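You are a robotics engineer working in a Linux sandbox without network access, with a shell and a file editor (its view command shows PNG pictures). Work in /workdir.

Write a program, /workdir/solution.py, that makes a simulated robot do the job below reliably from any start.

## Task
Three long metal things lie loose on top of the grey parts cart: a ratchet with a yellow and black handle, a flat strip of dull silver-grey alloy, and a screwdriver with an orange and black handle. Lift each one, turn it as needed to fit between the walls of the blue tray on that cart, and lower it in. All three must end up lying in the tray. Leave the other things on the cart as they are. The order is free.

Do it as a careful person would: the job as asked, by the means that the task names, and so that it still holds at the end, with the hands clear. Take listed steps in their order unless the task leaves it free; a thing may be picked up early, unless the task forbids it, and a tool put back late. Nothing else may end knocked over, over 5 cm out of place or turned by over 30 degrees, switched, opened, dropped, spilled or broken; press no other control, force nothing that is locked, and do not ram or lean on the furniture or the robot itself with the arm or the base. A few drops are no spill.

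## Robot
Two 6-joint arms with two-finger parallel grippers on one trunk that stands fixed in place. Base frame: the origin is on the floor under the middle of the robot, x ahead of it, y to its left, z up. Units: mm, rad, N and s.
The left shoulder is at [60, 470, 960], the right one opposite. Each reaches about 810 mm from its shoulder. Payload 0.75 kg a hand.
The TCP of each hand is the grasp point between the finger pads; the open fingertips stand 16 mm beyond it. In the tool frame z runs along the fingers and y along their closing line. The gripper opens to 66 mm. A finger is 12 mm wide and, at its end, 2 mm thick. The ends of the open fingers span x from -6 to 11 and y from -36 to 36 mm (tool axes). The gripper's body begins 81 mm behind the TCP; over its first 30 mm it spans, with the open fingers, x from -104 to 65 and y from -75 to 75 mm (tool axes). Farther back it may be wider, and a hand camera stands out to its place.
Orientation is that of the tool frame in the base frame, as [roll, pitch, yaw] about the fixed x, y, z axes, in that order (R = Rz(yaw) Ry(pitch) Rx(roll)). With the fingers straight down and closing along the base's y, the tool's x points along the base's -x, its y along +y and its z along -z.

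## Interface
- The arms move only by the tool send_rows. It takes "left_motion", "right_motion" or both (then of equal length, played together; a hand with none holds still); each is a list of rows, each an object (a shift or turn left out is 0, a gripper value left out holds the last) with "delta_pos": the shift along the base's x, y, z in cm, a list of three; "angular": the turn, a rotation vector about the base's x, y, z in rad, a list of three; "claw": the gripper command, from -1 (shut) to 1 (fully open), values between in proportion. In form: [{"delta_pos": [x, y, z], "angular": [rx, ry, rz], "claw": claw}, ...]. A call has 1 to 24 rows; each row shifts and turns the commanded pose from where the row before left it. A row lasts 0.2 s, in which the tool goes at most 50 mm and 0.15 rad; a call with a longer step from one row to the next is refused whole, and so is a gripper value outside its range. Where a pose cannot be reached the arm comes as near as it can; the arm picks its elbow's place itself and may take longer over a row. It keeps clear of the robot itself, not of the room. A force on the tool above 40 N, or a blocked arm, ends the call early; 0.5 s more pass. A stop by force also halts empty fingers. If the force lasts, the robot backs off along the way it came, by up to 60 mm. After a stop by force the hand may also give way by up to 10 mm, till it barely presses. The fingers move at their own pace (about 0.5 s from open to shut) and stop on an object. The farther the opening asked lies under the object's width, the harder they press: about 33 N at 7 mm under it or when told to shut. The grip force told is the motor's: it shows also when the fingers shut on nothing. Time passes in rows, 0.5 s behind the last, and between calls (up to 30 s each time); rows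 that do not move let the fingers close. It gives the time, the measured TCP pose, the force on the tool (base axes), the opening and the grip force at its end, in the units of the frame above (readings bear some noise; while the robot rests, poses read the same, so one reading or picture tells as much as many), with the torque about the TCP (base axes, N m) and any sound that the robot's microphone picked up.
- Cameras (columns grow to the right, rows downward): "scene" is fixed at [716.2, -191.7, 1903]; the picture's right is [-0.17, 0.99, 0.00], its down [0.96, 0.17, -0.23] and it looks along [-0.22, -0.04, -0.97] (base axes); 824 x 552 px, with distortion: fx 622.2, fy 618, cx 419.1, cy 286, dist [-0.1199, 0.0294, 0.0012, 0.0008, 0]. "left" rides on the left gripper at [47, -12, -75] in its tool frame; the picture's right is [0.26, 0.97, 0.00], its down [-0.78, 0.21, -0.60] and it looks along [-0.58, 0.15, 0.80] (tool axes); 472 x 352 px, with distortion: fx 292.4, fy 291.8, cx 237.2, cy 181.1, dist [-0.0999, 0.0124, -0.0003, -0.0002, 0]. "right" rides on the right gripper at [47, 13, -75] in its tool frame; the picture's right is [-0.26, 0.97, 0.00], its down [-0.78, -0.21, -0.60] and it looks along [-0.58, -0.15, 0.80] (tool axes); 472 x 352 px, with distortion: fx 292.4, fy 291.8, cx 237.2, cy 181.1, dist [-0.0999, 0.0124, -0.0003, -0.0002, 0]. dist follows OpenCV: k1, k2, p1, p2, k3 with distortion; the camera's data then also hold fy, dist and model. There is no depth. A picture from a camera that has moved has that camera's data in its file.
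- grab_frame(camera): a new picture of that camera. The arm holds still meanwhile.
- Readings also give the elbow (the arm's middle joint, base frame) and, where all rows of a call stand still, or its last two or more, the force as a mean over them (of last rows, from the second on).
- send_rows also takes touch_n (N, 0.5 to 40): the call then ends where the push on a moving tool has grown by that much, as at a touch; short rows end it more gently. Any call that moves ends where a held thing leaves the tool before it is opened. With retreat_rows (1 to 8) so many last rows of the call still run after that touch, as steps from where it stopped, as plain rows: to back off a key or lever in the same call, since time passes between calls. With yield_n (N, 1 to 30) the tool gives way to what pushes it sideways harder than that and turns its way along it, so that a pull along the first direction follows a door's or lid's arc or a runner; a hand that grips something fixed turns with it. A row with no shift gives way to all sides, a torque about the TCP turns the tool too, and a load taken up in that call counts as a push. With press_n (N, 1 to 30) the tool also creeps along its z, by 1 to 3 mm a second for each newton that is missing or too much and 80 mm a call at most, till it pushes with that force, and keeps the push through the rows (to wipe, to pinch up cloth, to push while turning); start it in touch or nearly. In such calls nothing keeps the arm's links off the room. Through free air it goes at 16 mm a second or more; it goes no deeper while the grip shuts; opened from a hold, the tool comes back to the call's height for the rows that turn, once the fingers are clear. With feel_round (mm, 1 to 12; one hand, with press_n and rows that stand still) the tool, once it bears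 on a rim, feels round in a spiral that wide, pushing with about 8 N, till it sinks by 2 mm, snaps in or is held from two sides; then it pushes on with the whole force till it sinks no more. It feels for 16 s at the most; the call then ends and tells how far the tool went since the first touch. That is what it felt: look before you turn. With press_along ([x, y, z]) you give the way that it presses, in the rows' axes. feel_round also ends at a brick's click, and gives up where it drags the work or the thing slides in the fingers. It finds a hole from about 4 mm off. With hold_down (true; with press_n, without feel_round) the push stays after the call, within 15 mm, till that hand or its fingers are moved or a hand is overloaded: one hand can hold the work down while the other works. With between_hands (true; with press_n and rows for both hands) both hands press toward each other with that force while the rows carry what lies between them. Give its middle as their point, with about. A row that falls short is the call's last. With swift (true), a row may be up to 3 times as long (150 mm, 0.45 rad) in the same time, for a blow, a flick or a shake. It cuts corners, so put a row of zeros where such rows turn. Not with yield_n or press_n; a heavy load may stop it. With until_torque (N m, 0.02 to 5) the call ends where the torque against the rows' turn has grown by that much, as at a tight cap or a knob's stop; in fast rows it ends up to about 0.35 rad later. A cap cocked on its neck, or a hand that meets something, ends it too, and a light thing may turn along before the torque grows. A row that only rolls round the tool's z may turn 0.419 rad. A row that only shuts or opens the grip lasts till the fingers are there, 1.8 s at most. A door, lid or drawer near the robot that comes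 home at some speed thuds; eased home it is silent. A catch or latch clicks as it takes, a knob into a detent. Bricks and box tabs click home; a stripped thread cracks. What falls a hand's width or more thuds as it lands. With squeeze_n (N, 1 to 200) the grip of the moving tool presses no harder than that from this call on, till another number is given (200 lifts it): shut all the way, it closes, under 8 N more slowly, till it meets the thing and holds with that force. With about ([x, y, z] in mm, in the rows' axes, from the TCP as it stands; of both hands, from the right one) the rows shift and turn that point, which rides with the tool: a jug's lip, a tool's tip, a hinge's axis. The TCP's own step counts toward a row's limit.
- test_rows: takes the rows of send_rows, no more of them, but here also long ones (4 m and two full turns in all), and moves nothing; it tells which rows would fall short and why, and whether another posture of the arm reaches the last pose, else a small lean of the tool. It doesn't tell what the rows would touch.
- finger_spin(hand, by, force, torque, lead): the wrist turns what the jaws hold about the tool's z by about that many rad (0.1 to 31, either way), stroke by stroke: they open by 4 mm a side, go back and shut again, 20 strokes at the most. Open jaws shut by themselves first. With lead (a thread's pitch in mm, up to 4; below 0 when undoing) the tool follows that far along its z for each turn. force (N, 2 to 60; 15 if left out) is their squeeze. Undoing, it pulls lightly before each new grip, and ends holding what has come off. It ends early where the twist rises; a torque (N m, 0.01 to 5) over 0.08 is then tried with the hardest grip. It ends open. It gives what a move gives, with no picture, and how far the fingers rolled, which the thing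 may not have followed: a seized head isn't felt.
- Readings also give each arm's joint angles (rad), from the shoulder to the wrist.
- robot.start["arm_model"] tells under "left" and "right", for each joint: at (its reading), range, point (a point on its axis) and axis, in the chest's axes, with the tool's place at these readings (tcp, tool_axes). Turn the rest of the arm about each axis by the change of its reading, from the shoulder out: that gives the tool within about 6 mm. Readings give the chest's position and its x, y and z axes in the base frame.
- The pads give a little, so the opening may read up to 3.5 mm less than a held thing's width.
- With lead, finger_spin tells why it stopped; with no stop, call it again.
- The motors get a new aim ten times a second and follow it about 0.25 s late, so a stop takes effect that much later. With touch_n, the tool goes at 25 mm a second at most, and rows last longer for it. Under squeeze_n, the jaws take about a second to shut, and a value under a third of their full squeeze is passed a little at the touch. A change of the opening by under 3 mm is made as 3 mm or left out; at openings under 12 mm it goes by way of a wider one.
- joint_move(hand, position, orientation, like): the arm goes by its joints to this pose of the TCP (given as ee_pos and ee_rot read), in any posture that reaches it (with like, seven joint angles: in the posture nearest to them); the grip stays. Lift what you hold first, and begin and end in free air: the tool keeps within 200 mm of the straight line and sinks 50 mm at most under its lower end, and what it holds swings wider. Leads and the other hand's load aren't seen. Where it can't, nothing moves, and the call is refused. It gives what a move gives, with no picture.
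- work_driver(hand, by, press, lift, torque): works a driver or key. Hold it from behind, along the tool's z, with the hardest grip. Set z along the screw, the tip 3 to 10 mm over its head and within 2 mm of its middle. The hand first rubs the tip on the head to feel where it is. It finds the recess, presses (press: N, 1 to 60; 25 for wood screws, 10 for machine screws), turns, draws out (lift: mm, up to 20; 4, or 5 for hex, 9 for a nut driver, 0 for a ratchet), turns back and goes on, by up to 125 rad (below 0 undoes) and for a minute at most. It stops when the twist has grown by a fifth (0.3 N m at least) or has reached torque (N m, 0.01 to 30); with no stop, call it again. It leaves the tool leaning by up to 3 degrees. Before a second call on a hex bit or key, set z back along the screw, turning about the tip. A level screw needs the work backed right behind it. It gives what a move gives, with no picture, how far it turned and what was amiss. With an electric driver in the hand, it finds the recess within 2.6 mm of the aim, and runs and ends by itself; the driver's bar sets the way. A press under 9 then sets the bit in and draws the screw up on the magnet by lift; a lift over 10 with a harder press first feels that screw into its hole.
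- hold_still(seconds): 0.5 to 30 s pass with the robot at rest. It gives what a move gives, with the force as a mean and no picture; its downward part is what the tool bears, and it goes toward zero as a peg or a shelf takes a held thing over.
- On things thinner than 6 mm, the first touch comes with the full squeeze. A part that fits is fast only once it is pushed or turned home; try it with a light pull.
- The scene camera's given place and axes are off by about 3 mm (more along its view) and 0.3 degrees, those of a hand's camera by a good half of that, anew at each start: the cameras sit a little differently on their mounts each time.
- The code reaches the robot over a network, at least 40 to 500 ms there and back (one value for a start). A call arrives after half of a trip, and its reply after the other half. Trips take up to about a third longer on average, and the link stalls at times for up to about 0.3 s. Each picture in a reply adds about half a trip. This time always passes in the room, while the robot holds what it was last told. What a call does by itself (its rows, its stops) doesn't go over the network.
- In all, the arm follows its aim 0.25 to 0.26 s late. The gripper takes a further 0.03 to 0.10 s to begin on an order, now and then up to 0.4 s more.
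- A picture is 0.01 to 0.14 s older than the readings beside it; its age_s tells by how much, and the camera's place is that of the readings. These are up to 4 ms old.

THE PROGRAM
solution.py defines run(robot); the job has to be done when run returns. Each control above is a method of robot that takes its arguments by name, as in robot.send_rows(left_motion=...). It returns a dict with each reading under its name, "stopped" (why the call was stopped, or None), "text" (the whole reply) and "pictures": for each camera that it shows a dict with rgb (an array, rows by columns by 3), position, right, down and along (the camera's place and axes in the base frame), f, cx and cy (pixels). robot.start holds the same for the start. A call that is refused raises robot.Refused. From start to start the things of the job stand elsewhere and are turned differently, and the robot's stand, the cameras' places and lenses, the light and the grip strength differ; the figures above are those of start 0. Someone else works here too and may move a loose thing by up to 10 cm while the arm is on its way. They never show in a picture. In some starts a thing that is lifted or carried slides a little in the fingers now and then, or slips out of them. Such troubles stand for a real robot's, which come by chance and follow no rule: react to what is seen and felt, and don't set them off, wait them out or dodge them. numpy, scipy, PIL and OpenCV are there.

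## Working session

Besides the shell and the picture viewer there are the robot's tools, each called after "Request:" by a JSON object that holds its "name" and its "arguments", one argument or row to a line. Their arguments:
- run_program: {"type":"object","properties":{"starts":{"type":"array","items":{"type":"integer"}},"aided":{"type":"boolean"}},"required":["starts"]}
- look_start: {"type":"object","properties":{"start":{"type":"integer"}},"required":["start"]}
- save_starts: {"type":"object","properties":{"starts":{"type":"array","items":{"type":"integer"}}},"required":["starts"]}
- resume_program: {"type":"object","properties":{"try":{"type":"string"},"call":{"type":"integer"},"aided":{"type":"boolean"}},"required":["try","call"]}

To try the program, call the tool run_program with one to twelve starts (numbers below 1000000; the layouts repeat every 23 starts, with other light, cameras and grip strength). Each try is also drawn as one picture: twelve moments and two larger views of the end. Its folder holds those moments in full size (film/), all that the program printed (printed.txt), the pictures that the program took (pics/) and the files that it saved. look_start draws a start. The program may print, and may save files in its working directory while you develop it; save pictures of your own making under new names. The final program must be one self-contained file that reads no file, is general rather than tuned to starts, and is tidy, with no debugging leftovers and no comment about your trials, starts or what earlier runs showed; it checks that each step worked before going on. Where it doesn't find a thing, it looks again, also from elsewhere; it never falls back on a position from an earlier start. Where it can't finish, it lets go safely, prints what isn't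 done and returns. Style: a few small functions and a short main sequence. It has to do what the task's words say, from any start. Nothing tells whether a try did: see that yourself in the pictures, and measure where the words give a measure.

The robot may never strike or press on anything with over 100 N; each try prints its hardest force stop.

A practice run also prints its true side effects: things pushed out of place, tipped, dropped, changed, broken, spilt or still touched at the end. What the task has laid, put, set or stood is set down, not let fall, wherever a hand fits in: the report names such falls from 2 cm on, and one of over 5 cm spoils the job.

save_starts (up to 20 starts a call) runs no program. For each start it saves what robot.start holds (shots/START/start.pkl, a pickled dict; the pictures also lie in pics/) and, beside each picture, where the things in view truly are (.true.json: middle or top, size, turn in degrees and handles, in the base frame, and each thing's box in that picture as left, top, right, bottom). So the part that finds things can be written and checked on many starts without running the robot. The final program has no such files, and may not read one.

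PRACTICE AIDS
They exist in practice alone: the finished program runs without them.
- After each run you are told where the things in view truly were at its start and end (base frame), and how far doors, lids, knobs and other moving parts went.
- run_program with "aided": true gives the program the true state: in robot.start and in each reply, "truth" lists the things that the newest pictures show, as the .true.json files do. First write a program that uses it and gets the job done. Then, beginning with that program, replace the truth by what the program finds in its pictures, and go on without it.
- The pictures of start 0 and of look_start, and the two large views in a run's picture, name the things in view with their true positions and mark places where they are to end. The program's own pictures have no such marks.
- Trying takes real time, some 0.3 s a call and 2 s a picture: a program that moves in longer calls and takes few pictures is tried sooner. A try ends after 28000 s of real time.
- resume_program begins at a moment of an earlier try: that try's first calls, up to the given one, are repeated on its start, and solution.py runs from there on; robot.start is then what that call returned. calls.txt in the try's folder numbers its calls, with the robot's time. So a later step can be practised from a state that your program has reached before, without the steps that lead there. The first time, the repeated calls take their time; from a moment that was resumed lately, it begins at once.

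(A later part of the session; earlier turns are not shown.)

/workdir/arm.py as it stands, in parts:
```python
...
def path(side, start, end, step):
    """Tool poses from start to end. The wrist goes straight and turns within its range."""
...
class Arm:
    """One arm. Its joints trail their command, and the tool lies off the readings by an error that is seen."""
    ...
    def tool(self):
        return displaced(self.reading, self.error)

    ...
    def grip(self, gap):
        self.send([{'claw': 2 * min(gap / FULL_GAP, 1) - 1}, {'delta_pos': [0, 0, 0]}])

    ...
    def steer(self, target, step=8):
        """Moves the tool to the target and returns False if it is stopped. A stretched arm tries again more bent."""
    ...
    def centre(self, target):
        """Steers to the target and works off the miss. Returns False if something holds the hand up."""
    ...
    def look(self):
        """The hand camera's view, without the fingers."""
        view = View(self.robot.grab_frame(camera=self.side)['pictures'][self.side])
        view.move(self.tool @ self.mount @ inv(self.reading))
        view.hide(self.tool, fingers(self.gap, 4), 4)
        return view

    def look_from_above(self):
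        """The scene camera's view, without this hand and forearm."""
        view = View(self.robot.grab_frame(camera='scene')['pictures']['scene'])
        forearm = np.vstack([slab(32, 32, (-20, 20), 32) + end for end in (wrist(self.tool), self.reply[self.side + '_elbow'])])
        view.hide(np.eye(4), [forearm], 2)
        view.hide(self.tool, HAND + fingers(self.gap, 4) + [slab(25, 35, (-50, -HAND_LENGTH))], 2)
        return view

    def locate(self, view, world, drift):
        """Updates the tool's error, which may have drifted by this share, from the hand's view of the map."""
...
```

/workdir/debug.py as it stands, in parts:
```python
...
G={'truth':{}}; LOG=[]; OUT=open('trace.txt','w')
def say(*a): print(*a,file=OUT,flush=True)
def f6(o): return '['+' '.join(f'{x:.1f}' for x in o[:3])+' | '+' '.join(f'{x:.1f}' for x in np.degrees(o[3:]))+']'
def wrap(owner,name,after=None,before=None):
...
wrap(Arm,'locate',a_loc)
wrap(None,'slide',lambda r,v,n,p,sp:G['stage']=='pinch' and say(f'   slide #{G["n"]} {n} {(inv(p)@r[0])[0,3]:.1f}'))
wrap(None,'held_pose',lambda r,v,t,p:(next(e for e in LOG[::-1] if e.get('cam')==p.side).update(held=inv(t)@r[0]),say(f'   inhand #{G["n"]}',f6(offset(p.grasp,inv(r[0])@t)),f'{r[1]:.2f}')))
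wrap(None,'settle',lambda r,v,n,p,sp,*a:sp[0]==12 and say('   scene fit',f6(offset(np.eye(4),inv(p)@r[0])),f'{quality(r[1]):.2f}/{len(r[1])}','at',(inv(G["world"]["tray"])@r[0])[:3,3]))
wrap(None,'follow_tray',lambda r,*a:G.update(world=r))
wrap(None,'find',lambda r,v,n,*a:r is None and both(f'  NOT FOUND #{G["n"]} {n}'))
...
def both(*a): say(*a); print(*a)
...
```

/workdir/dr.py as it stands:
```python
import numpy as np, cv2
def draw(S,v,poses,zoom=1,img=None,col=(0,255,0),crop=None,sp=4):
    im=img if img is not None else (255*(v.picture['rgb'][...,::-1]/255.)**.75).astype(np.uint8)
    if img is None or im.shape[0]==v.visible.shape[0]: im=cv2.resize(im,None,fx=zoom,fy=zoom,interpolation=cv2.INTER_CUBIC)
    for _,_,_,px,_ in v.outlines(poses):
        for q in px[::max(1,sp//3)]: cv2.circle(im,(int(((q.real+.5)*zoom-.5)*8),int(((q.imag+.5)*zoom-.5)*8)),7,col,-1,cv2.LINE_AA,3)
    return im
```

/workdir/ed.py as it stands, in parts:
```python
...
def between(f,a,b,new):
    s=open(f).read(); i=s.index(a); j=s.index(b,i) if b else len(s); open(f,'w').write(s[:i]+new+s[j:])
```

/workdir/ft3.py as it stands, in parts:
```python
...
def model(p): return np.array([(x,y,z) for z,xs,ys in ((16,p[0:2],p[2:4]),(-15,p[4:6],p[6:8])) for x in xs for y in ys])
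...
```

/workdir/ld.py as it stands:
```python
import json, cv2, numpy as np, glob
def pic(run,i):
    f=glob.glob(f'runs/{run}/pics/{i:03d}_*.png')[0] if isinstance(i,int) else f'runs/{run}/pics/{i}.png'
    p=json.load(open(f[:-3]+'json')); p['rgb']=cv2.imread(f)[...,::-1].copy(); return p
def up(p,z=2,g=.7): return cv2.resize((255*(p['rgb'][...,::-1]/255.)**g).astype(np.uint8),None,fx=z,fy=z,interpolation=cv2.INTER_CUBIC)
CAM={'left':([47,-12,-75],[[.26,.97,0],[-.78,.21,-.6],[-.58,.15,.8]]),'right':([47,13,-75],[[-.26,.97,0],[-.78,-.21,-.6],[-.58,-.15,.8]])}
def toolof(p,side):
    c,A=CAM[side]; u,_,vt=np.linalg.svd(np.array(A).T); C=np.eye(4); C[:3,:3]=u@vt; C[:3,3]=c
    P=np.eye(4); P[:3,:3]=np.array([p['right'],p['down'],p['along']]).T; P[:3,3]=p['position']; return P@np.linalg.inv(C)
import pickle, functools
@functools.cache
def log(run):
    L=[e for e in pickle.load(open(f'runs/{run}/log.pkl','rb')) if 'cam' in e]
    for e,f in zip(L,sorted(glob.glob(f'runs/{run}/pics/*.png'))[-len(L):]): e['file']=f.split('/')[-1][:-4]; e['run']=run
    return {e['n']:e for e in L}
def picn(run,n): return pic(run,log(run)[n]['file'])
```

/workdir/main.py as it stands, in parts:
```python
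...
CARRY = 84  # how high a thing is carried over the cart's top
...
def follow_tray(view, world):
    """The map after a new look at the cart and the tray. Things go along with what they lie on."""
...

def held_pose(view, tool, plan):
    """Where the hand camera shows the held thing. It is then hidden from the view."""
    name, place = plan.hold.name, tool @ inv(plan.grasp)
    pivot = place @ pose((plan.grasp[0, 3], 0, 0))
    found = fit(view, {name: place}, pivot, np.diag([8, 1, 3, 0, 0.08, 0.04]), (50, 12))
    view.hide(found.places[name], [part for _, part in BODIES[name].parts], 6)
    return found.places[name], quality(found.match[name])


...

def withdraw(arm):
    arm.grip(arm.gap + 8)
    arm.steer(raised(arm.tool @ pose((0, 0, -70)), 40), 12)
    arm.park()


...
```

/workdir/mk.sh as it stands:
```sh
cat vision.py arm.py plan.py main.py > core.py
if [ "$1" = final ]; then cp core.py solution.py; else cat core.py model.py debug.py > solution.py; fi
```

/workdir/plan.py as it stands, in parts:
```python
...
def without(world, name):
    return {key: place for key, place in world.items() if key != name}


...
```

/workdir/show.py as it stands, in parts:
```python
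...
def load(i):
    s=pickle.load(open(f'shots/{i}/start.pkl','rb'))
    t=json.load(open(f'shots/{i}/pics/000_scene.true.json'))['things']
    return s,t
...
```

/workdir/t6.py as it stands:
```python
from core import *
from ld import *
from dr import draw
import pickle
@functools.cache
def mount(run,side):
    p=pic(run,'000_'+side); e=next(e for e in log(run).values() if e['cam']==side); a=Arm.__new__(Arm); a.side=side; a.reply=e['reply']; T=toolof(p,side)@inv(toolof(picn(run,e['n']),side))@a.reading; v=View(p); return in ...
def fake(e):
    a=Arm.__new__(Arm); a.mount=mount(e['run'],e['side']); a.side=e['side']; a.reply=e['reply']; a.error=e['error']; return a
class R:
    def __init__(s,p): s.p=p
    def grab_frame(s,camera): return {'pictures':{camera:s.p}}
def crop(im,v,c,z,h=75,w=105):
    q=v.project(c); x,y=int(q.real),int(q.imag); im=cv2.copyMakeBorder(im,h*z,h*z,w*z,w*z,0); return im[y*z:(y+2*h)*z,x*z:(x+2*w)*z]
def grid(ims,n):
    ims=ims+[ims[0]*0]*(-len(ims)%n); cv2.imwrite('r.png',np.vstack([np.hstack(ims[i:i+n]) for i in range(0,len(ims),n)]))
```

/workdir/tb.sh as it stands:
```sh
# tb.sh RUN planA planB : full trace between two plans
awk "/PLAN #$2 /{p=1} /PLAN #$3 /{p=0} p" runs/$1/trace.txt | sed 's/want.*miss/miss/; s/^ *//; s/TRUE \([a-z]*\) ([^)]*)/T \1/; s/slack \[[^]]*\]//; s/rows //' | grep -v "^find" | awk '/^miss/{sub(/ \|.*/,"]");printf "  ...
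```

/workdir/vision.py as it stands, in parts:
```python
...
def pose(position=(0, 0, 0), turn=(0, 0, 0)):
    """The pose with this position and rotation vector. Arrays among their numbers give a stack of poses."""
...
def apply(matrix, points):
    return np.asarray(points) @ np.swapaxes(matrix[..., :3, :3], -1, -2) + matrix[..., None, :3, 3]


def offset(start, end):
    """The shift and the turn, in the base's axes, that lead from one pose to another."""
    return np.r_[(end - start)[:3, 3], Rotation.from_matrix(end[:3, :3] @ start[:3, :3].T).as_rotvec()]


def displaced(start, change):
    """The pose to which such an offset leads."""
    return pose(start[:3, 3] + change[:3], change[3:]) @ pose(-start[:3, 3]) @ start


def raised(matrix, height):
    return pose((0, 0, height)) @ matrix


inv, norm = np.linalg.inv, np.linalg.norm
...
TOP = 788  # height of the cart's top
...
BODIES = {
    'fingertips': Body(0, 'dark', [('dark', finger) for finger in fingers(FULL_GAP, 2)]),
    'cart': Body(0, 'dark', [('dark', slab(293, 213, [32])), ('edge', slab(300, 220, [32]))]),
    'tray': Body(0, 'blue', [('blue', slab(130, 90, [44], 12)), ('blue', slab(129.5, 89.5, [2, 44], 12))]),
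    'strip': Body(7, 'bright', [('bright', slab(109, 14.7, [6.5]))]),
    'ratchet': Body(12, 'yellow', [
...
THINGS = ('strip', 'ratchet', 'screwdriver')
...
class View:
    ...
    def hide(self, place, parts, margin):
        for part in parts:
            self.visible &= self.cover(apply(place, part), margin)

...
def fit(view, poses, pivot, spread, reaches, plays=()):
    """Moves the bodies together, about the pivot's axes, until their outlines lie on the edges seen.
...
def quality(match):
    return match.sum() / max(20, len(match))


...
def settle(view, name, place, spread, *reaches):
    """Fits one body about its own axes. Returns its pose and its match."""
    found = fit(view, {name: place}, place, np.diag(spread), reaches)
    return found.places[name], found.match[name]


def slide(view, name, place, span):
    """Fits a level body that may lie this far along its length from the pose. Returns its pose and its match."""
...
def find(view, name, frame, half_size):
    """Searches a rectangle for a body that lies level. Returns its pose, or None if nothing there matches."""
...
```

Request:
{"name": "run_program", "arguments": {
  "starts": [32,36,59],
  "aided": true
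}}

```text
start 32: the program ran to its end; ended at 206 s after 132 calls; force stops 0; side effects: none; picture: runs/019_start32/film.png
truly, at the start (base frame, mm): ratchet middle [582.0, 28.0, 804.0], turned -132.0 degrees; parts tray middle [464.0, 136.0, 811.0], turned -42.0 degrees; dull alloy trim strip middle [612.0, 238.0, 795.0], turned -42.0 degrees; cross screwdriver middle [376.0, -21.0, 803.0], turned -42.0 degrees; shampoo bottle middle [687.0, -258.0, 885.0], turned -132.0 degrees
truly, at the end (base frame, mm): ratchet middle [496.0, 106.0, 808.0], turned -130.0 degrees; parts tray middle [464.0, 136.0, 811.0], turned -42.0 degrees; dull alloy trim strip middle [420.0, 158.0, 799.0], turned 50.0 degrees; cross screwdriver middle [465.0, 138.0, 807.0], turned 48.0 degrees
PLAN #3 ratch  12.6 l0 s  32 p   0 at  -0 -44 | st 569 tw  -90 r  32 c  4 | st 438 tw  -87 r  37 c 16
PLAN #45 strip   6.3 l1 s  33 p  -6 at   1  45 | st 547 tw  -22 r   0 c  4 | st 503 tw   96 r  -6 c  8
PLAN #89 screw   7.7 l0 s -41 p  -1 at   0  -2 | st 546 tw   16 r  -1 c  3 | st 534 tw   91 r   3 c  5

start 36: the program ran to its end; ended at 260 s after 148 calls; force stops 0; side effects: none; picture: runs/019_start36/film.png
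truly, at the start (base frame, mm): ratchet middle [635.0, 92.0, 804.0], turned -94.0 degrees; parts tray middle [476.0, 104.0, 811.0], turned -4.0 degrees; dull alloy trim strip middle [529.0, 275.0, 795.0], turned -4.0 degrees; cross screwdriver middle [502.0, -74.0, 803.0], turned -4.0 degrees
truly, at the end (base frame, mm): ratchet middle [424.0, 99.0, 808.0], turned 90.0 degrees; parts tray middle [473.0, 105.0, 811.0], turned -5.0 degrees; dull alloy trim strip middle [526.0, 103.0, 799.0], turned 85.0 degrees; cross screwdriver middle [487.0, 102.0, 807.0], turned 77.0 degrees
PLAN #3 screw  22.0 r0 s -42 p  18 at  -6   3 | st 527 tw  -63 r  -2 c  2 | st 565 tw   25 r -25 c 12
PLAN #41 ratch  27.8 l0 s -66 p  22 PULL -41  -1 | st 561 tw  -87 r  22 c  6 | st 548 tw  -93 r  22 c  6
PLAN #68 ratch  21.2 l0 s  30 p  16 at   7  50 | st 571 tw  -69 r  29 c  4 | st 560 tw  128 r  14 c  9
PLAN #109 strip  16.2 l1 s -17 p   4 at   4 -51 | st 539 tw   17 r  -0 c  4 | st 552 tw  122 r   7 c  2

start 59: the program ran to its end; ended at 199 s after 127 calls; force stops 0; side effects: none; picture: runs/019_start59/film.png
truly, at the start (base frame, mm): ratchet middle [635.0, 92.0, 804.0], turned -94.0 degrees; parts tray middle [476.0, 104.0, 811.0], turned -4.0 degrees; dull alloy trim strip middle [529.0, 275.0, 795.0], turned -4.0 degrees; cross screwdriver middle [502.0, -74.0, 803.0], turned -4.0 degrees
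truly, at the end (base frame, mm): ratchet middle [509.0, 92.0, 808.0], turned -95.0 degrees; parts tray middle [475.0, 104.0, 811.0], turned -4.0 degrees; dull alloy trim strip middle [422.0, 112.0, 799.0], turned -95.0 degrees; cross screwdriver middle [476.0, 105.0, 807.0], turned 72.0 degrees
PLAN #3 ratch  38.5 l1 s  29 p  21 at  -4 -38 | st 574 tw  108 r  29 c  0 | st 506 tw  112 r  17 c 24
PLAN #44 screw  31.2 r0 s -41 p  18 at  -4  11 | st 529 tw  -64 r  -1 c  1 | st 568 tw   23 r -23 c  8
PLAN #87 strip  11.3 l1 s  25 p  -0 at   3  53 | st 477 tw   20 r  -1 c  4 | st 533 tw  -59 r  15 c  8
```

```bash
cd /workdir && sh tb.sh 019_start59 44 87 | tail -32; echo; grep -h "find.*screw" runs/019_start59/trace.txt | tail -2;  for d in runs/018_start3[4-9] runs/018_start4* runs/019*; do echo $d $(grep "find #" $d/trace.txt | tail -3 | sed 's/.*find #[0-9]* \(...\)[a-z]*/\1/; s/pitch 0//' | tr -s ' '); done
```

```text
#63 r 2 z 101.8 F [16.3 20. -1.9] gap 30.4 st 542 miss [0.3 -1.9 -0.9]
#64 r 1 z 102.2 F [13. 16.1 -3.8] gap 30.4 st 541 miss [-0.2 -0.5 -0.5]
T screwdriver uvz [ 39.4 -176.7 101. ] yaw 0.0 tilt 1 z 85.0..117.0
#66 r 24 z 104.8 F [-14.8 -21.2 -1.5] gap 30.4 st 576 
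#67 r 3 z 107.5 F [-1.8 -3. 2.1] gap 30.4 st 582 miss [0.7 1.7 -1.3]
T screwdriver uvz [-14.2 3. 107. ] yaw 89.0 tilt 19 z 84.0..131.0
inhand #69 [-4.4 -0.2 -2.9 | 0.0 -0.4 -0.1] 0.59
locate #69 err [-7.5 4.4 3.2 | 1.2 0.5 -1.3] car 0.52/27 tra 0.88/152 str 0.09/8
scene fit [-0.8 0.8 0.0 | 0.0 -0.0 -0.9] 0.53/18 at [ -0.3 12.2 106.4]
#70 r 8 z 79.3 F [18.1 26.2 -3.4] gap 30.4 st 571 miss [-0.7 -2.7 -5.4]
#71 r 2 z 89.9 F [-0.5 -2.2 -8.8] gap 30.4 st 574 miss [1.6 2.3 5.2]
#72 r 2 z 80.8 F [14.9 24.2 -4.7] gap 30.4 st 571 miss [-1.4 -2.1 -3.9]
T screwdriver uvz [-16.7 -4.2 77. ] yaw 88.0 tilt 22 z 56.0..99.0
inhand #74 [-3.1 -0.0 -2.4 | -0.0 -1.2 -0.2] 0.61
locate #74 err [-7.3 2.5 3.0 | 1.6 0.4 -1.0] car 0.53/44 tra 0.90/190 str 0.08/35
scene fit [1.8 1.3 0.0 | -0.0 -0.0 -0.8] 0.50/21 at [-6.9 13.8 75.7]
#75 r 3 z 73.8 F [-14.5 -22.8 -1.2] gap 30.4 st 573 miss [0.5 1.5 4.0]
#76 r 1 z 69.5 F [-15.6 -22.7 -0.7] gap 30.4 st 574 miss [0.2 -1.8 -0.3]
#77 r 1 z 66.8 F [3.9 5.2 4.1] gap 30.4 st 573 miss [-1.2 -0.3 -3.0]
T screwdriver uvz [-17.1 0.8 63. ] yaw 88.0 tilt 22 z 42.0..85.0
inhand #79 [-3.5 -0.2 -2.5 | -0.0 -1.2 -0.2] 0.62
locate #79 err [-7.1 0.7 2.6 | 1.9 0.4 -0.6] car 0.78/42 tra 0.90/172 str 0.11/53
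scene fit [3.3 1.5 -0.0 | 0.0 -0.0 -1.0] 0.45/21 at [-2. 14.2 61.4]
#80 r 6 z 38.3 F [2.3 3.6 5.1] gap 30.4 st 571 miss [-0.9 -1.3 1.5]
#81 r 1 z 37.6 F [-15.9 -24.3 1.2] gap 30.4 st 575 miss [1.3 0.6 0.8]
#82 r 3 z 28.1 F [ 6. 9.9 11. ] gap 30.4 st 571 miss [1.3 0.2 6.3]
put True 82
#83 r 2 z 30.5 F [-1.8 -4.4 -0.4] gap 38.4 st 571 
#84 r 11 z 122.6 F [14.2 20.6 -3.5] gap 38.4 st 556 miss [-1.2 2.8 -8.1]
#85 r 24 z 276.9 F [9.5 4.1 1.9] gap 38.4 st 392 
#86 r 2 z 292.4 F [ 2.5 1.2 -7.1] gap 38.4 st 397 miss [1.8 2.7 20.4]
T screwdriver uvz [ 1. 0.1 19. ] yaw 76.0 tilt 22 z -1.0..40.0

  find #87 screwdriver [-0.7  0.3 19. ] -12.0 pitch 0
  find #127 screwdriver [-0.7  0.4 19. ] -12.1 pitch 0
runs/018_start34 str [ 0.8 -12.4 11. ] -0.5 scr [-5.5 46.8 19. ] 0.5 rat [ -4.7 -55.9 16. ] 178.3
runs/018_start35 str [ 0.3 -1.3 11. ] 2.0 scr [-6.2 52.6 19. ] -2.3 rat [ -3. -52.1 16. ] 179.6
runs/018_start36 scr [-6. -9.8 19. ] -6.4 rat [ -5.6 -56.4 16. ] -179.1 str [-1.3 42. 11. ] 0.9
runs/018_start38 scr [ 2.7 -47.1 19. ] -2.6 rat [ 0.5 47. 16. ] -180.0 str [ 1.4 4. 11. ] 0.7
runs/018_start39 scr [ 1.5 0.3 19. ] -0.7 rat [ -6.3 -49.7 16. ] 179.3 str [-1.5 47.6 11. ] 0.6
runs/018_start40 str [ 0. 41.1 11. ] -1.3 scr [ 2.1 -54.8 19. ] 0.1 rat [-2.8 -7.1 16. ] 178.6
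runs/018_start41 str [ 4.1 46.6 11. ] 0.8 scr [-0.8 -2.3 19. ] 179.0 rat [ -2.8 -47.3 16. ] -177.7
runs/018_start42 str [ 0.2 42. 11. ] 0.0 scr [ -0.2 -50.2 19. ] 0.4 rat [-1.4 -6.9 16. ] 179.0
runs/018_start44 str [-0. -1. 11.] 1.9 scr [-7.5 52. 19. ] -0.3 rat [ 2.5 -50. 16. ] -180.0
runs/018_start45 scr [-1.7 -3.2 19. ] -179.7 str [-3.9 43.1 11. ] -0.1 rat [ -2.3 -52.5 16. ] 179.5
runs/018_start46 str [ 0.4 42.4 11. ] 0.2 scr [ -0.1 -54.8 19. ] -5.6 rat [-0.5 6.4 16. ] -179.4
runs/019_start32 rat [ 1.3 -44.2 16. ] -178.6 str [-13.1 47.3 11. ] 2.0 scr [ 0.9 -0.2 19. ] -0.6
runs/019_start36 scr [ -3.6 -13.1 19. ] -6.4 rat [-11.6 47.4 16. ] 5.4 str [ 2.7 -52. 11. ] -0.7
runs/019_start59 rat [ -8.8 -35.6 16. ] 179.8 scr [-0.7 0.4 19. ] -12.1 str [ 3. 54. 11.] -0.2
```

```bash
cd /workdir && sh tb.sh 019_start32 45 89 | grep -v "^#" | tail -18; echo; sh tb.sh 018_start34 3 41 | tail -16
```

```text
slide #66 cart 0.0
slide #66 tray -0.1
pinch True 66
T strip uvz [ 43.1 174.8 92. ] yaw 0.0 tilt 0 z 84.0..99.0
T strip uvz [-46.1 -1.1 102. ] yaw 90.0 tilt 10 z 88.0..115.0
inhand #74 [-3.5 -0.8 -4.1 | 0.0 1.1 -0.3] 0.77
locate #74 err [-5.5 0.9 1.8 | 3.6 -2.8 -1.6] car 0.04/1 rat 0.24/48
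scene fit [0.0 1.9 0.0 | 0.0 0.0 -0.6] 0.80/43 at [ -0.5 44.6 108.6]
T strip uvz [-43.1 1.6 66. ] yaw 91.0 tilt 10 z 47.0..85.0
inhand #77 [7.1 -0.3 -4.0 | -0.0 2.5 -0.8] 0.83
locate #77 err [0.2 0.6 1.9 | 3.4 -1.0 -2.6] car 0.80/96 tra 0.79/167 rat 0.09/19
scene fit [13.5 -1.5 0.0 | -0.0 0.0 0.3] 0.70/58 at [ 1.8 41.8 71.9]
T strip uvz [-46.8 -0.4 52. ] yaw 91.0 tilt 9 z 35.0..70.0
inhand #80 [7.7 -0.5 -4.1 | 0.0 2.7 -0.9] 0.85
locate #80 err [2.0 0.7 1.4 | 4.5 0.1 -2.9] car 0.71/109 tra 0.77/180 rat 0.00/9
scene fit [2.7 -2.8 0.0 | -0.0 -0.0 0.6] 0.61/47 at [12.5 44.7 57.6]
put True 85
T strip uvz [-47.4 -13.1 11. ] yaw 92.0 tilt 0 z 4.0..18.0

scene fit [0.8 1.8 -0.0 | 0.0 0.0 -0.5] 0.88/63 at [ 0.5 -5.9 72.6]
#31 l 4 z 64.3 F [-13.3 21.4 2.5] gap 31.7 st 559 miss [-1.9 3.1 -4.3]
#32 l 2 z 68.8 F [-14.7 23. 0.6] gap 31.7 st 561 miss [1.0 -0.4 0.2]
T strip uvz [ 6.2 2.5 56. ] yaw 90.0 tilt 19 z 44.0..69.0
inhand #34 [2.3 1.7 4.6 | -0.0 -1.9 0.1] 0.81
locate #34 err [-7.0 -6.4 6.5 | 1.4 -3.4 0.2] car 0.69/29 tra 0.81/125 rat 0.51/58
scene fit [1.1 1.9 0.0 | 0.0 0.0 -0.6] 0.91/61 at [ 2.3 -7. 53.9]
#35 l 8 z 36.5 F [ 4.1 -5.4 5. ] gap 31.7 st 555 miss [-1.8 1.8 0.8]
#36 l 2 z 35.0 F [-16. 23.6 1. ] gap 31.7 st 560 miss [0.4 -0.3 -0.7]
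#37 l 4 z 28.2 F [ 4.4 -5.8 9.8] gap 31.7 st 558 miss [1.5 -1.1 7.5]
put True 37
#38 l 2 z 29.4 F [ 4.3 -7.2 9.5] gap 39.2 st 558 
#39 l 14 z 117.1 F [ 0.8 2.2 -9.1] gap 39.6 st 552 miss [-0.2 0.5 -9.5]
#40 l 24 z 290.8 F [-0.1 -1. -9.6] gap 39.6 st 402 miss [2.6 -4.2 18.8]
T tray uvz [ 0. 0. 23.] yaw -49.0 tilt 0 z 0.0..45.0
T strip uvz [12. 0.1 11. ] yaw 90.0 tilt 0 z 4.0..18.0
```

```bash
cd /workdir && export OMP_NUM_THREADS=1 && sed -i "s/G\['stage'\]=='pinch' and/G['stage']=='pinch' and sp and/" debug.py && python vw.py 019_start32 74 80 78 81
```

```text
Traceback (most recent call last):
  File "/workdir/vw.py", line 7, in <module>
    e=L[n]; a=fake(e); a.robot=R(picn(run,n)); p=Plan(Hold(*e['plan'][0]),*e['plan'][1:]) if e['plan'] else None
      ~^^^
KeyError: 78
```

View /workdir/r.png

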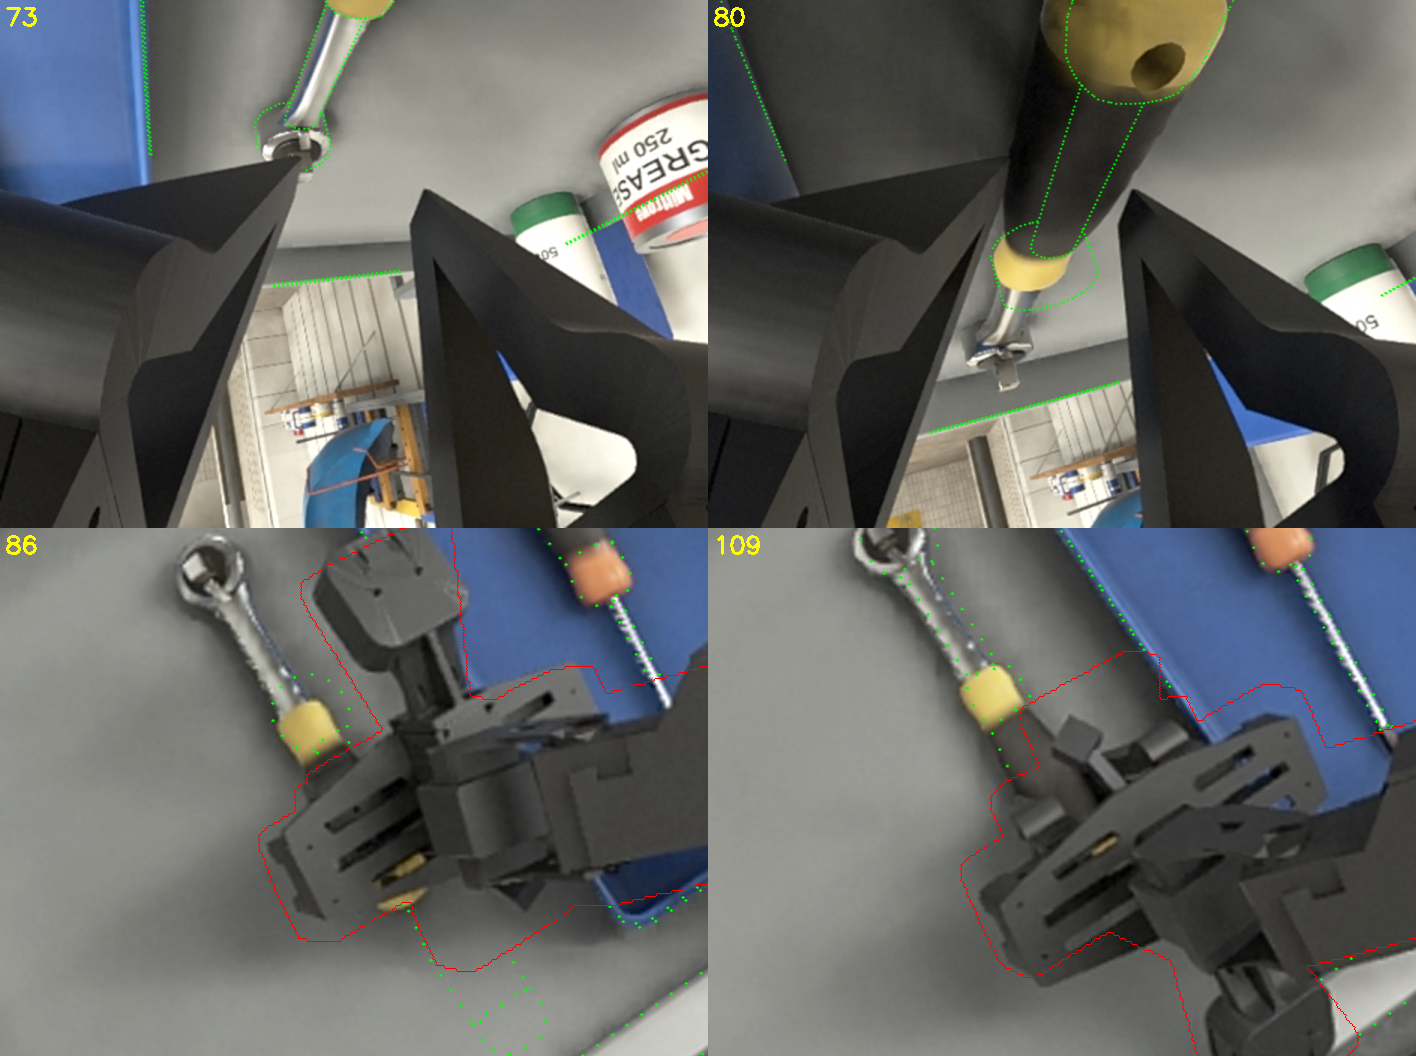

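```bash
cd /workdir && export OMP_NUM_THREADS=1 && sed -i 's/^grid(.*/grid([cv2.resize(i,None,fx=.7,fy=.7,interpolation=cv2.INTER_AREA) for i in ims],2 if len(ims)<5 else 3)/' vw.py && python vw.py 019_start32 73 79 77 80 && echo ok
```

```text
ok
```

View /workdir/r.png

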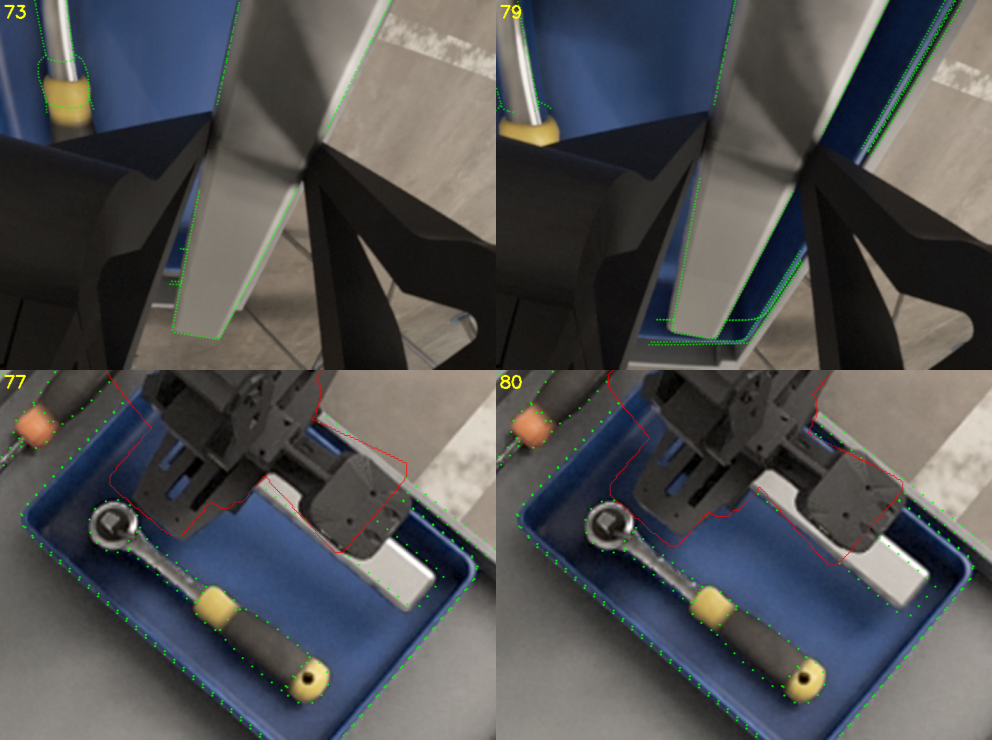

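```bash
cd /workdir && export OMP_NUM_THREADS=1 && cat > ta.py <<'E'
"""along error of the held thing in scene looks"""
import sys,warnings; warnings.simplefilter('ignore')
from t6 import *
from multiprocessing import Pool
def job(run):
    L=log(run); out=[]
    for n,e in L.items():
        if 'held' not in e or 'after' not in e or n+1 not in L: continue
        name=e['plan'][0][0]; a=fake(e); a.error=e['after']; a.robot=R(picn(run,n+1)); v=a.look_from_above(); held=a.tool@e['held']
        T=L[n+1]['truth']; tt=pose([*T['tray'][:2],TOP],(0,0,np.radians(T['tray'][3]+90))); true=apply(inv(tt),[T[name][:3]])[0]
        tr=find(v,'tray',e['world']['cart'],(400,320)); sg=np.sign(tr[:3,0]@tt[:3,0])
        f=lambda p:sg*(inv(tr)@p)[:2,3]-true[:2]
        s1,m1=settle(v,name,held,(12,4,0,0,0,.03),18); s2,m2=slide(v,name,held,24)
        out.append((run,n,name,f(held),f(s1),f(s2),quality(m1),quality(m2),len(m2)))
    return out
if __name__=='__main__':
    o=sum(Pool(2).map(job,[d[5:] for p in sys.argv[1:] for d in sorted(glob.glob(f'runs/{p}*'))],1),[]); np.set_printoptions(precision=1,suppress=True)
    pickle.dump(o,open('/tmp/ta.pkl','wb'))
    for name in THINGS:
        a=np.array([r[3:6] for r in o if r[2]==name]); print(name,len(a),'mean',a.mean(0).T.ravel(),'sd',a.std(0).T.ravel(),'max',abs(a).max(0).T.ravel())
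    for r in o:
        if abs(r[5][0])>6.5 or abs(r[3][0])>10: print(r[0],r[1],r[2][:3],*r[3:6],f'{r[6]:.2f} {r[7]:.2f}/{r[8]}')
E
python ta.py 018 019 014
```

```text
strip 78 mean [-0.2  0.5 -0.2  0.7  0.1 -0.2] sd [6.4 2.6 1.9 4.7 3.1 1.1] max [15.6 12.9  9.4 19.2 24.7  3.1]
ratchet 79 mean [ 1.3  2.3  2.   0.5 -0.2 -0.3] sd [4.2 2.8 3.  3.3 2.  2. ] max [16.1 17.5 16.5 10.1  8.4  8.4]
screwdriver 78 mean [-1.  -1.  -1.3 -0.4 -1.  -1.1] sd [3.2 2.4 4.8 4.  3.1 3.4] max [ 8.3  5.2 28.9 15.1 15.9 16.6]
018_start42 35 str [-10.4  -1.4] [-0.4 -0.3] [ 0.1 -0.3] 0.87 0.86/60
018_start46 26 str [14.4 -0.9] [ 0.8 -2.9] [-0.2 -3.1] 0.82 0.90/57
019_start32 76 str [13.8 -2.9] [-0.1 -1.7] [-0.8 -1. ] 0.68 0.84/29
019_start32 79 str [15.6 -4.8] [12.9 -2. ] [-0.9 -1.4] 0.66 0.84/30
019_start36 94 rat [16.1 -8.1] [13.3 -8.1] [14.2 -8.4] 0.00 0.00/0
019_start36 98 rat [15.5 -8.7] [17.5 -8.4] [16.5 -7.9] 0.00 0.00/0
019_start36 101 rat [16.  -7.7] [15.8 -7.7] [15.8 -7.9] 0.00 0.00/0
019_start59 114 str [10.1 -3.2] [0.4 1. ] [-0.2  1.6] 0.80 0.79/60
019_start59 117 str [10.7 -3.1] [0.3 0.5] [-0.3  1.2] 0.76 0.79/54
014_start24 23 str [-2.3  8.8] [-2.1 -0.4] [-9.4 -0.6] 0.82 0.82/90
014_start25 62 scr [ 8.3 -1. ] [ 1.3 -0.9] [ 8.4 -1.4] 0.00 0.00/0
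014_start25 106 str [-10.5   7.7] [-0.5  2.7] [-0.1  1.3] 0.85 0.83/56
014_start26 114 str [-10.6   1.5] [-0.7  0.7] [-0.1  0.3] 0.82 0.81/31
014_start27 67 scr [-5.9  1.4] [-2.7  0.3] [-17.8  -0.1] 0.00 0.00/0
014_start33 155 scr [-0.6  1.8] [-1.6  1. ] [10.9  1.5] 0.01 0.00/1
014_start37 49 scr [-3.3  9.2] [-2.8  2.6] [-28.9   5.1] 0.00 0.00/0
```

```bash
cd /workdir && export OMP_NUM_THREADS=1 && sh tb.sh 019_start36 68 109 | grep -v "^#\|^slide" | tail -21; python vw.py 019_start36 94 101 95 102 && echo ok
```

```text
locate #73 err [4.9 10.1 6.7 | -8.3 2.3 5.1] car 0.60/72 tra 0.88/70 rat 0.75/28
locate #75 err [3.9 10.7 7.5 | -8.2 3.1 5.3] car 0.64/66 tra 0.76/71 rat 0.64/44
locate #77 err [3.1 11.6 8.4 | -8.1 3.3 5.5] car 0.71/65 tra 0.70/26 rat 0.57/57
locate #80 err [2.8 12.1 8.8 | -8.0 3.4 5.5] car 0.80/62 rat 0.55/66
T ratchet uvz [170.7 45.1 17. ] yaw -91.0 tilt 3 z -1.0..34.0
pinch True 86
T ratchet uvz [172.7 45.2 101. ] yaw -91.0 tilt 7 z 78.0..124.0
T ratchet uvz [-65.6 -7.7 104. ] yaw 89.0 tilt 29 z 78.0..131.0
inhand #95 [0.1 -0.7 2.9 | -0.0 1.6 0.3] 0.53
locate #95 err [-1.8 14.5 1.7 | -7.2 5.9 4.0] car 0.50/17
scene fit [-2.8 0.1 0.0 | -0.0 0.0 0.0] 0.00/0 at [ 5.6 57.7 100.9]
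T ratchet uvz [-57.3 -10. 78. ] yaw 93.0 tilt 28 z 54.0..102.0
inhand #99 [1.0 -0.5 1.0 | -0.0 3.5 -0.2] 0.51
locate #99 err [-1.4 13.6 2.7 | -6.3 6.4 4.8] car 0.91/50 tra 0.87/99
scene fit [0.1 -0.0 -0.0 | -0.0 0.0 -0.0] 0.00/0 at [ 5.6 48.6 74.9]
T ratchet uvz [-57.5 -8. 61. ] yaw 92.0 tilt 29 z 37.0..85.0
inhand #102 [1.2 -0.3 0.3 | -0.0 7.2 3.0] 0.51
locate #102 err [-1.2 13.4 3.1 | -5.9 6.8 4.9] car 0.90/55 tra 0.77/107
scene fit [0.0 0.0 0.0 | 0.0 0.0 0.0] 0.00/0 at [ 8. 49.8 58.1]
put True 105
T ratchet uvz [-48.3 -10.2 20. ] yaw 95.0 tilt 0 z 4.0..37.0
ok
```

View /workdir/r.png

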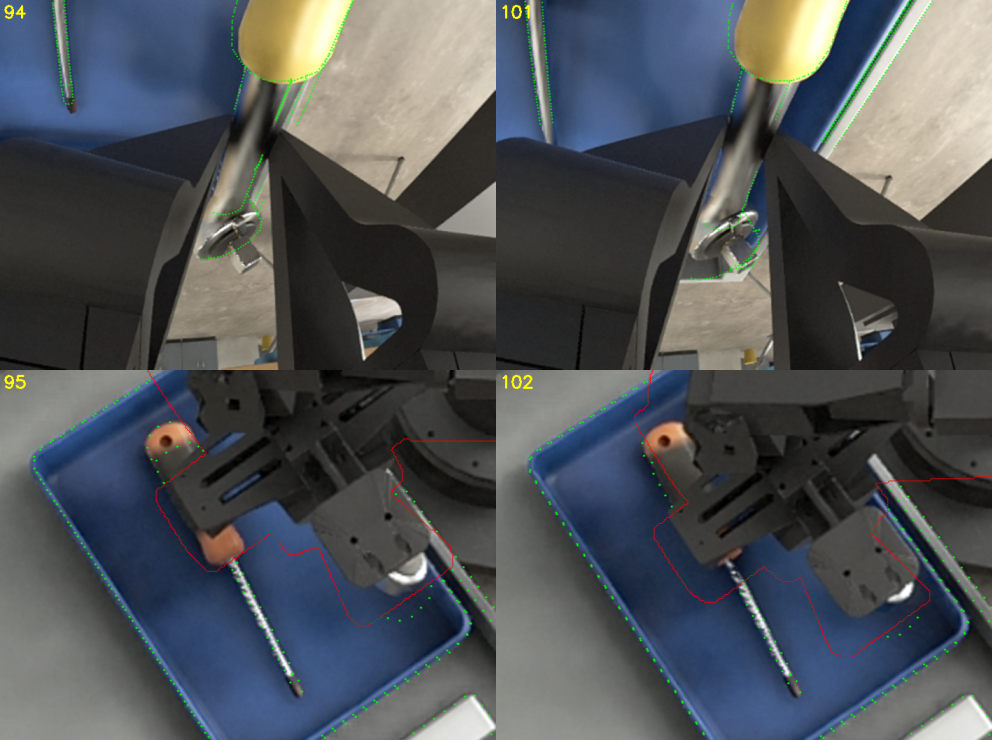

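```bash
cd /workdir && python - <<'E'
import pickle,numpy as np
np.set_printoptions(precision=1,suppress=True)
o=pickle.load(open('/tmp/ta.pkl','rb'))
for name in ('strip','ratchet','screwdriver'):
  for lo,hi in((0,.3),(.3,.5),(.5,1)):
    a=np.array([r[3:6] for r in o if r[2]==name and r[0]>'018' and lo<=r[7]<hi])
    if len(a): print(name,lo,len(a),'rms',np.sqrt((a**2).mean(0)).T.ravel(),'max',abs(a).max(0).T.ravel())
E
```

```text
strip 0.5 45 rms [6.9 2.9 1.4 2.2 1.  1.2] max [15.6 12.9  3.4  4.8  2.9  3.1]
ratchet 0 11 rms [9.7 8.5 8.4 4.5 4.3 4.3] max [16.1 17.5 16.5  8.7  8.4  8.4]
ratchet 0.3 23 rms [1.8 1.8 1.7 1.8 1.2 1.6] max [6.6 4.2 4.1 6.3 2.6 4.4]
ratchet 0.5 12 rms [1.4 2.  1.6 2.3 1.3 1.3] max [2.4 2.6 2.6 4.1 2.1 2.2]
screwdriver 0 11 rms [1.7 2.4 2.3 1.3 0.4 0.5] max [3.5 4.  3.9 2.6 0.7 0.8]
screwdriver 0.3 10 rms [2.9 2.7 2.9 1.7 1.5 1.6] max [4.9 3.8 4.2 3.7 4.1 4.4]
screwdriver 0.5 21 rms [3.4 2.6 2.7 3.3 1.9 2. ] max [6.2 3.8 3.8 7.1 3.1 3.3]
```

```bash
cd /workdir && export OMP_NUM_THREADS=1 && python - <<'E'
from ed import *
between('main.py','def held_pose(','def withdraw(','''def grasp_seen(view, tool, plan):
    """The grasp as the hand camera shows it. The held thing is then hidden from the view."""
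    name, place = plan.hold.name, tool @ inv(plan.grasp)
    pivot = place @ pose((plan.grasp[0, 3], 0, 0))
    place = fit(view, {name: place}, pivot, np.diag([8, 1, 3, 0, 0.08, 0.04]), (50, 12)).places[name]
    view.hide(place, [part for _, part in BODIES[name].parts], 6)
    return inv(place) @ tool


def aim_at_berth(arm, world, plan, drift):
    """Looks at the tray and the held thing. Returns the map and the tool pose that lays the thing in its berth."""
    view, above = arm.look(), arm.look_from_above()
    world, grasp = follow_tray(above, world), grasp_seen(view, arm.tool, plan)
    arm.locate(view, world, drift)
    place, match = slide(above, plan.hold.name, arm.tool @ inv(grasp), 24)
    if quality(match) > 0.5:
        grasp[:2, 3] = (inv(place) @ arm.tool)[:2, 3]
    return world, world['tray'] @ plan.berth @ displaced(plan.grasp, offset(plan.grasp, grasp) * (1, 1, 0, 0, 0, 1))


def put(arm, world, plan):
    """Lifts the pinched thing and lowers it into its berth, looking at each stage. Returns whether it got there."""
    if not arm.centre(raised(arm.tool, CARRY)):
        return False
    world = follow_tray(arm.look_from_above(), without(world, plan.hold.name))
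    if not arm.steer(raised(world['tray'] @ plan.berth @ plan.grasp, CARRY), 25):
        return False
    for drift, height in ((1, 60), (0.15, 45), (0.12, 12)):
        world, goal = aim_at_berth(arm, world, plan, drift)
        miss = offset(goal, arm.tool)
        if norm(miss[:2]) > 12:
            arm.steer(raised(goal, miss[2]))
        if not arm.centre(raised(goal, height)) or arm.gap < 4:
            return False
    return arm.steer(raised(goal, -3))


''')
between('debug.py',"wrap(None,'held_pose'","wrap(None,'follow_tray'",'''wrap(None,'grasp_seen',lambda r,v,t,p:(next(e for e in LOG[::-1] if e.get('cam')==p.side).update(held=inv(r)),say(f'   inhand #{G["n"]}',f6(offset(p.grasp,r)))))
wrap(None,'slide',lambda r,v,n,p,sp:sp==24 and say('   scene fit',f6(offset(np.eye(4),inv(p)@r[0])),f'{quality(r[1]):.2f}/{len(r[1])}','at',(inv(G["world"]["tray"])@r[0])[:3,3]))
''')
open('drop.py','w').write('''
# ---- lab only: practise recovery by opening the fingers on the way
follow_=Arm.follow; RNG=np.random.default_rng(); TODROP=set(RNG.permutation(THINGS)[:2])
def follow(a,poses):
    n=G.get('plan') and G['plan'][0][0]
    if G.get('stage')=='put' and n in TODROP and a.gap>4 and norm((poses[-1]-poses[0])[:2,3])>60:
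        TODROP.discard(n); t=RNG.uniform(.25,.85); P=path(a.side,poses[0],poses[-1],4); P=P[:int(t*len(P))]; follow_(a,np.concatenate([P[:-1:6],P[-1:]])); a.grip(a.gap+20); a.grip(0); both('  DROP',n,round(t,2))
        a.reply={**a.reply,'stopped':'dropped'}; return False
    return follow_(a,poses)
Arm.follow=follow
''')
open('mk.sh','w').write('''cat vision.py arm.py plan.py main.py > core.py
if [ "$1" = final ]; then cp core.py solution.py; else cat core.py model.py debug.py $1 > solution.py; fi
''')
E
sh mk.sh drop.py; python -c "import solution"
```

```text
(no output)
```

Request:
{"name": "run_program", "arguments": {
  "starts": [47,48,49,50],
  "aided": true
}}

```text
start 47: the program ran to its end; ended at 330 s after 204 calls; force stops 0; side effects: none; picture: runs/020_start47/film.png
truly, at the start (base frame, mm): ratchet middle [605.0, -111.0, 804.0], turned -134.0 degrees; parts tray middle [491.0, 1.0, 811.0], turned -44.0 degrees; dull alloy trim strip middle [642.0, 98.0, 795.0], turned -44.0 degrees; cross screwdriver middle [397.0, -152.0, 803.0], turned -44.0 degrees; shampoo bottle middle [700.0, -400.0, 885.0], turned -134.0 degrees
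truly, at the end (base frame, mm): ratchet middle [530.0, -30.0, 808.0], turned -134.0 degrees; parts tray middle [494.0, 5.0, 811.0], turned -44.0 degrees; dull alloy trim strip middle [468.0, 40.0, 799.0], turned -133.0 degrees; cross screwdriver middle [462.0, 40.0, 821.0], turned 47.0 degrees; shampoo bottle middle [700.0, -400.0, 885.0], turned -134.0 degrees
PLAN #3 strip  36.0 l1 s  54 p -23 at   6   4 | st 570 tw  -20 r   2 c  2 | st 568 tw  125 r  26 c  8
  NOT FOUND #25 cart
  DROP strip 0.43
  put False 28
PLAN #32 strip  10.3 l0 s  29 p -23 at  -1   0 | st 549 tw -125 r   0 c 21 | st 559 tw   61 r -25 c  8
  NOT FOUND #59 tray
PLAN #74 screw  12.0 r0 s -42 p  12 at   3  45 | st 467 tw -106 r   2 c  2 | st 560 tw   -2 r   8 c  6
  DROP screwdriver 0.27
  put False 99
PLAN #103 screw   8.4 r0 s -40 p  17 at   0  46 | st 512 tw  -80 r  -4 c  7 | st 545 tw    1 r   9 c  6
  NOT FOUND #126 tray
PLAN #140 ratch   2.5 r1 s  33 p -22 at   2 -46 | st 547 tw   11 r   8 c 19 | st 536 tw   -7 r  10 c 10
  put False 161
PLAN #165 ratch  17.6 r1 s  32 p -24 at   0 -46 | st 547 tw   12 r   6 c 30 | st 530 tw   -7 r  10 c  9

start 48: the program ran to its end; ended at 283 s after 180 calls; force stops 0; side effects: screwdriver was dropped, not set down; cross screwdriver was let fall 7 cm into its place; picture: runs/020_start48/film.png
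truly, at the start (base frame, mm): ratchet middle [580.0, 7.0, 804.0], turned -132.0 degrees; parts tray middle [461.0, 114.0, 811.0], turned -42.0 degrees; dull alloy trim strip middle [608.0, 217.0, 795.0], turned -42.0 degrees; cross screwdriver middle [374.0, -43.0, 803.0], turned -42.0 degrees
truly, at the end (base frame, mm): ratchet middle [487.0, 90.0, 808.0], turned -130.0 degrees; parts tray middle [462.0, 113.0, 811.0], turned -42.0 degrees; dull alloy trim strip middle [430.0, 145.0, 799.0], turned 49.0 degrees; cross screwdriver middle [465.0, 114.0, 804.0], turned 45.0 degrees
PLAN #3 ratch  14.0 r1 s  32 p -39 at   6 -40 | st 558 tw   14 r  -0 c 23 | st 561 tw  -11 r   2 c  4
PLAN #44 strip  10.2 l1 s  37 p  -7 at   1   7 | st 551 tw  -21 r  -0 c  3 | st 532 tw   99 r   2 c  7
  DROP strip 0.54
  put False 67
  NOT FOUND #71 ratchet
  NOT FOUND #73 ratchet
PLAN #76 strip   2.4 l0 s -37 p   4 at   1  43 | st 503 tw   52 r  -0 c  8 | st 519 tw   96 r   5 c  8
PLAN #116 screw  29.0 l0 s -41 p   5 at  -0   0 | st 546 tw   17 r  -1 c  3 | st 551 tw   95 r   2 c  1
  DROP screwdriver 0.83
  put False 139
PLAN #143 screw  15.2 l1 s -39 p   4 at  -1  -1 | st 459 tw  -97 r -26 c  5 | st 511 tw  -82 r -10 c  3

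start 49: the program ran to its end; ended at 332 s after 208 calls; force stops 0; side effects: none; picture: runs/020_start49/film.png
truly, at the start (base frame, mm): ratchet middle [556.0, 48.0, 804.0], turned -134.0 degrees; parts tray middle [441.0, 159.0, 811.0], turned -44.0 degrees; dull alloy trim strip middle [591.0, 257.0, 795.0], turned -44.0 degrees; cross screwdriver middle [348.0, 6.0, 803.0], turned -44.0 degrees; measuring set case middle [595.0, -923.0, 820.0], turned -134.0 degrees
truly, at the end (base frame, mm): ratchet middle [477.0, 125.0, 808.0], turned -132.0 degrees; parts tray middle [443.0, 157.0, 811.0], turned -44.0 degrees; dull alloy trim strip middle [445.0, 156.0, 799.0], turned 46.0 degrees; cross screwdriver middle [406.0, 190.0, 807.0], turned -135.0 degrees; shampoo bottle middle [653.0, -242.0, 885.0], turned -134.0 degrees
PLAN #3 strip   5.6 l1 s  11 p  -5 at  -0  44 | st 547 tw  -25 r   0 c  4 | st 461 tw   91 r  -4 c  7
  DROP strip 0.74
  put False 28
PLAN #32 strip   0.0 l0 s   0 p   0 at   0   0 | st 473 tw   74 r  -0 c 29 | st 491 tw   84 r   0 c 39
PLAN #69 screw   8.3 l0 s -40 p  -3 at   1  47 | st 512 tw   12 r  -1 c  3 | st 475 tw  -97 r  -8 c  5
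PLAN #109 ratch   6.1 l0 s  33 p  -0 at   0 -51 | st 555 tw  -93 r  26 c  9 | st 475 tw  -93 r  18 c  7
  DROP ratchet 0.39
  put False 135
PLAN #140 ratch  36.4 r1 s  47 p -38 PULL  -5  26 | st 560 tw   18 r -19 c  5 | st 567 tw   20 r -19 c 29
PLAN #168 ratch  16.0 l1 s  32 p -14 at   0 -49 | st 570 tw  103 r  19 c  2 | st 497 tw  106 r  12 c  6

start 50: the program ran to its end; ended at 318 s after 180 calls; force stops 1, the hardest at 40 N; side effects: dull alloy trim strip was let fall 5 cm into its place; picture: runs/020_start50/film.png
truly, at the start (base frame, mm): ratchet middle [616.0, -74.0, 804.0], turned -135.0 degrees; parts tray middle [502.0, 38.0, 811.0], turned -45.0 degrees; dull alloy trim strip middle [653.0, 135.0, 795.0], turned -45.0 degrees; cross screwdriver middle [408.0, -115.0, 803.0], turned -45.0 degrees
truly, at the end (base frame, mm): ratchet middle [523.0, -6.0, 808.0], turned -135.0 degrees; parts tray middle [502.0, 38.0, 811.0], turned -44.0 degrees; dull alloy trim strip middle [503.0, 37.0, 799.0], turned -136.0 degrees; cross screwdriver middle [465.0, 76.0, 807.0], turned 44.0 degrees
PLAN #3 strip  27.5 l1 s  53 p -19 at  -0   3 | st 567 tw  -21 r   0 c  1 | st 550 tw -120 r -22 c 15
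  DROP strip 0.82
  put False 30
PLAN #35 strip   4.2 r0 s -31 p  28 at  -1  -1 | st 547 tw   11 r  -1 c 19 | st 544 tw   -6 r   0 c 18
PLAN #74 screw  24.2 r0 s -41 p  17 at  -6  49 | st 504 tw -109 r   0 c  2 | st 566 tw   -3 r  12 c  3
PLAN #112 ratch   5.6 r1 s  32 p -28 at  -2 -48 | st 553 tw    8 r  10 c 18 | st 542 tw   -8 r   9 c  5
  DROP ratchet 0.55
  put False 136
PLAN #140 ratch  24.6 r1 s  34 p -28 at  -2 -43 | st 561 tw   28 r -29 c  5 | st 544 tw    3 r  -4 c  5
```

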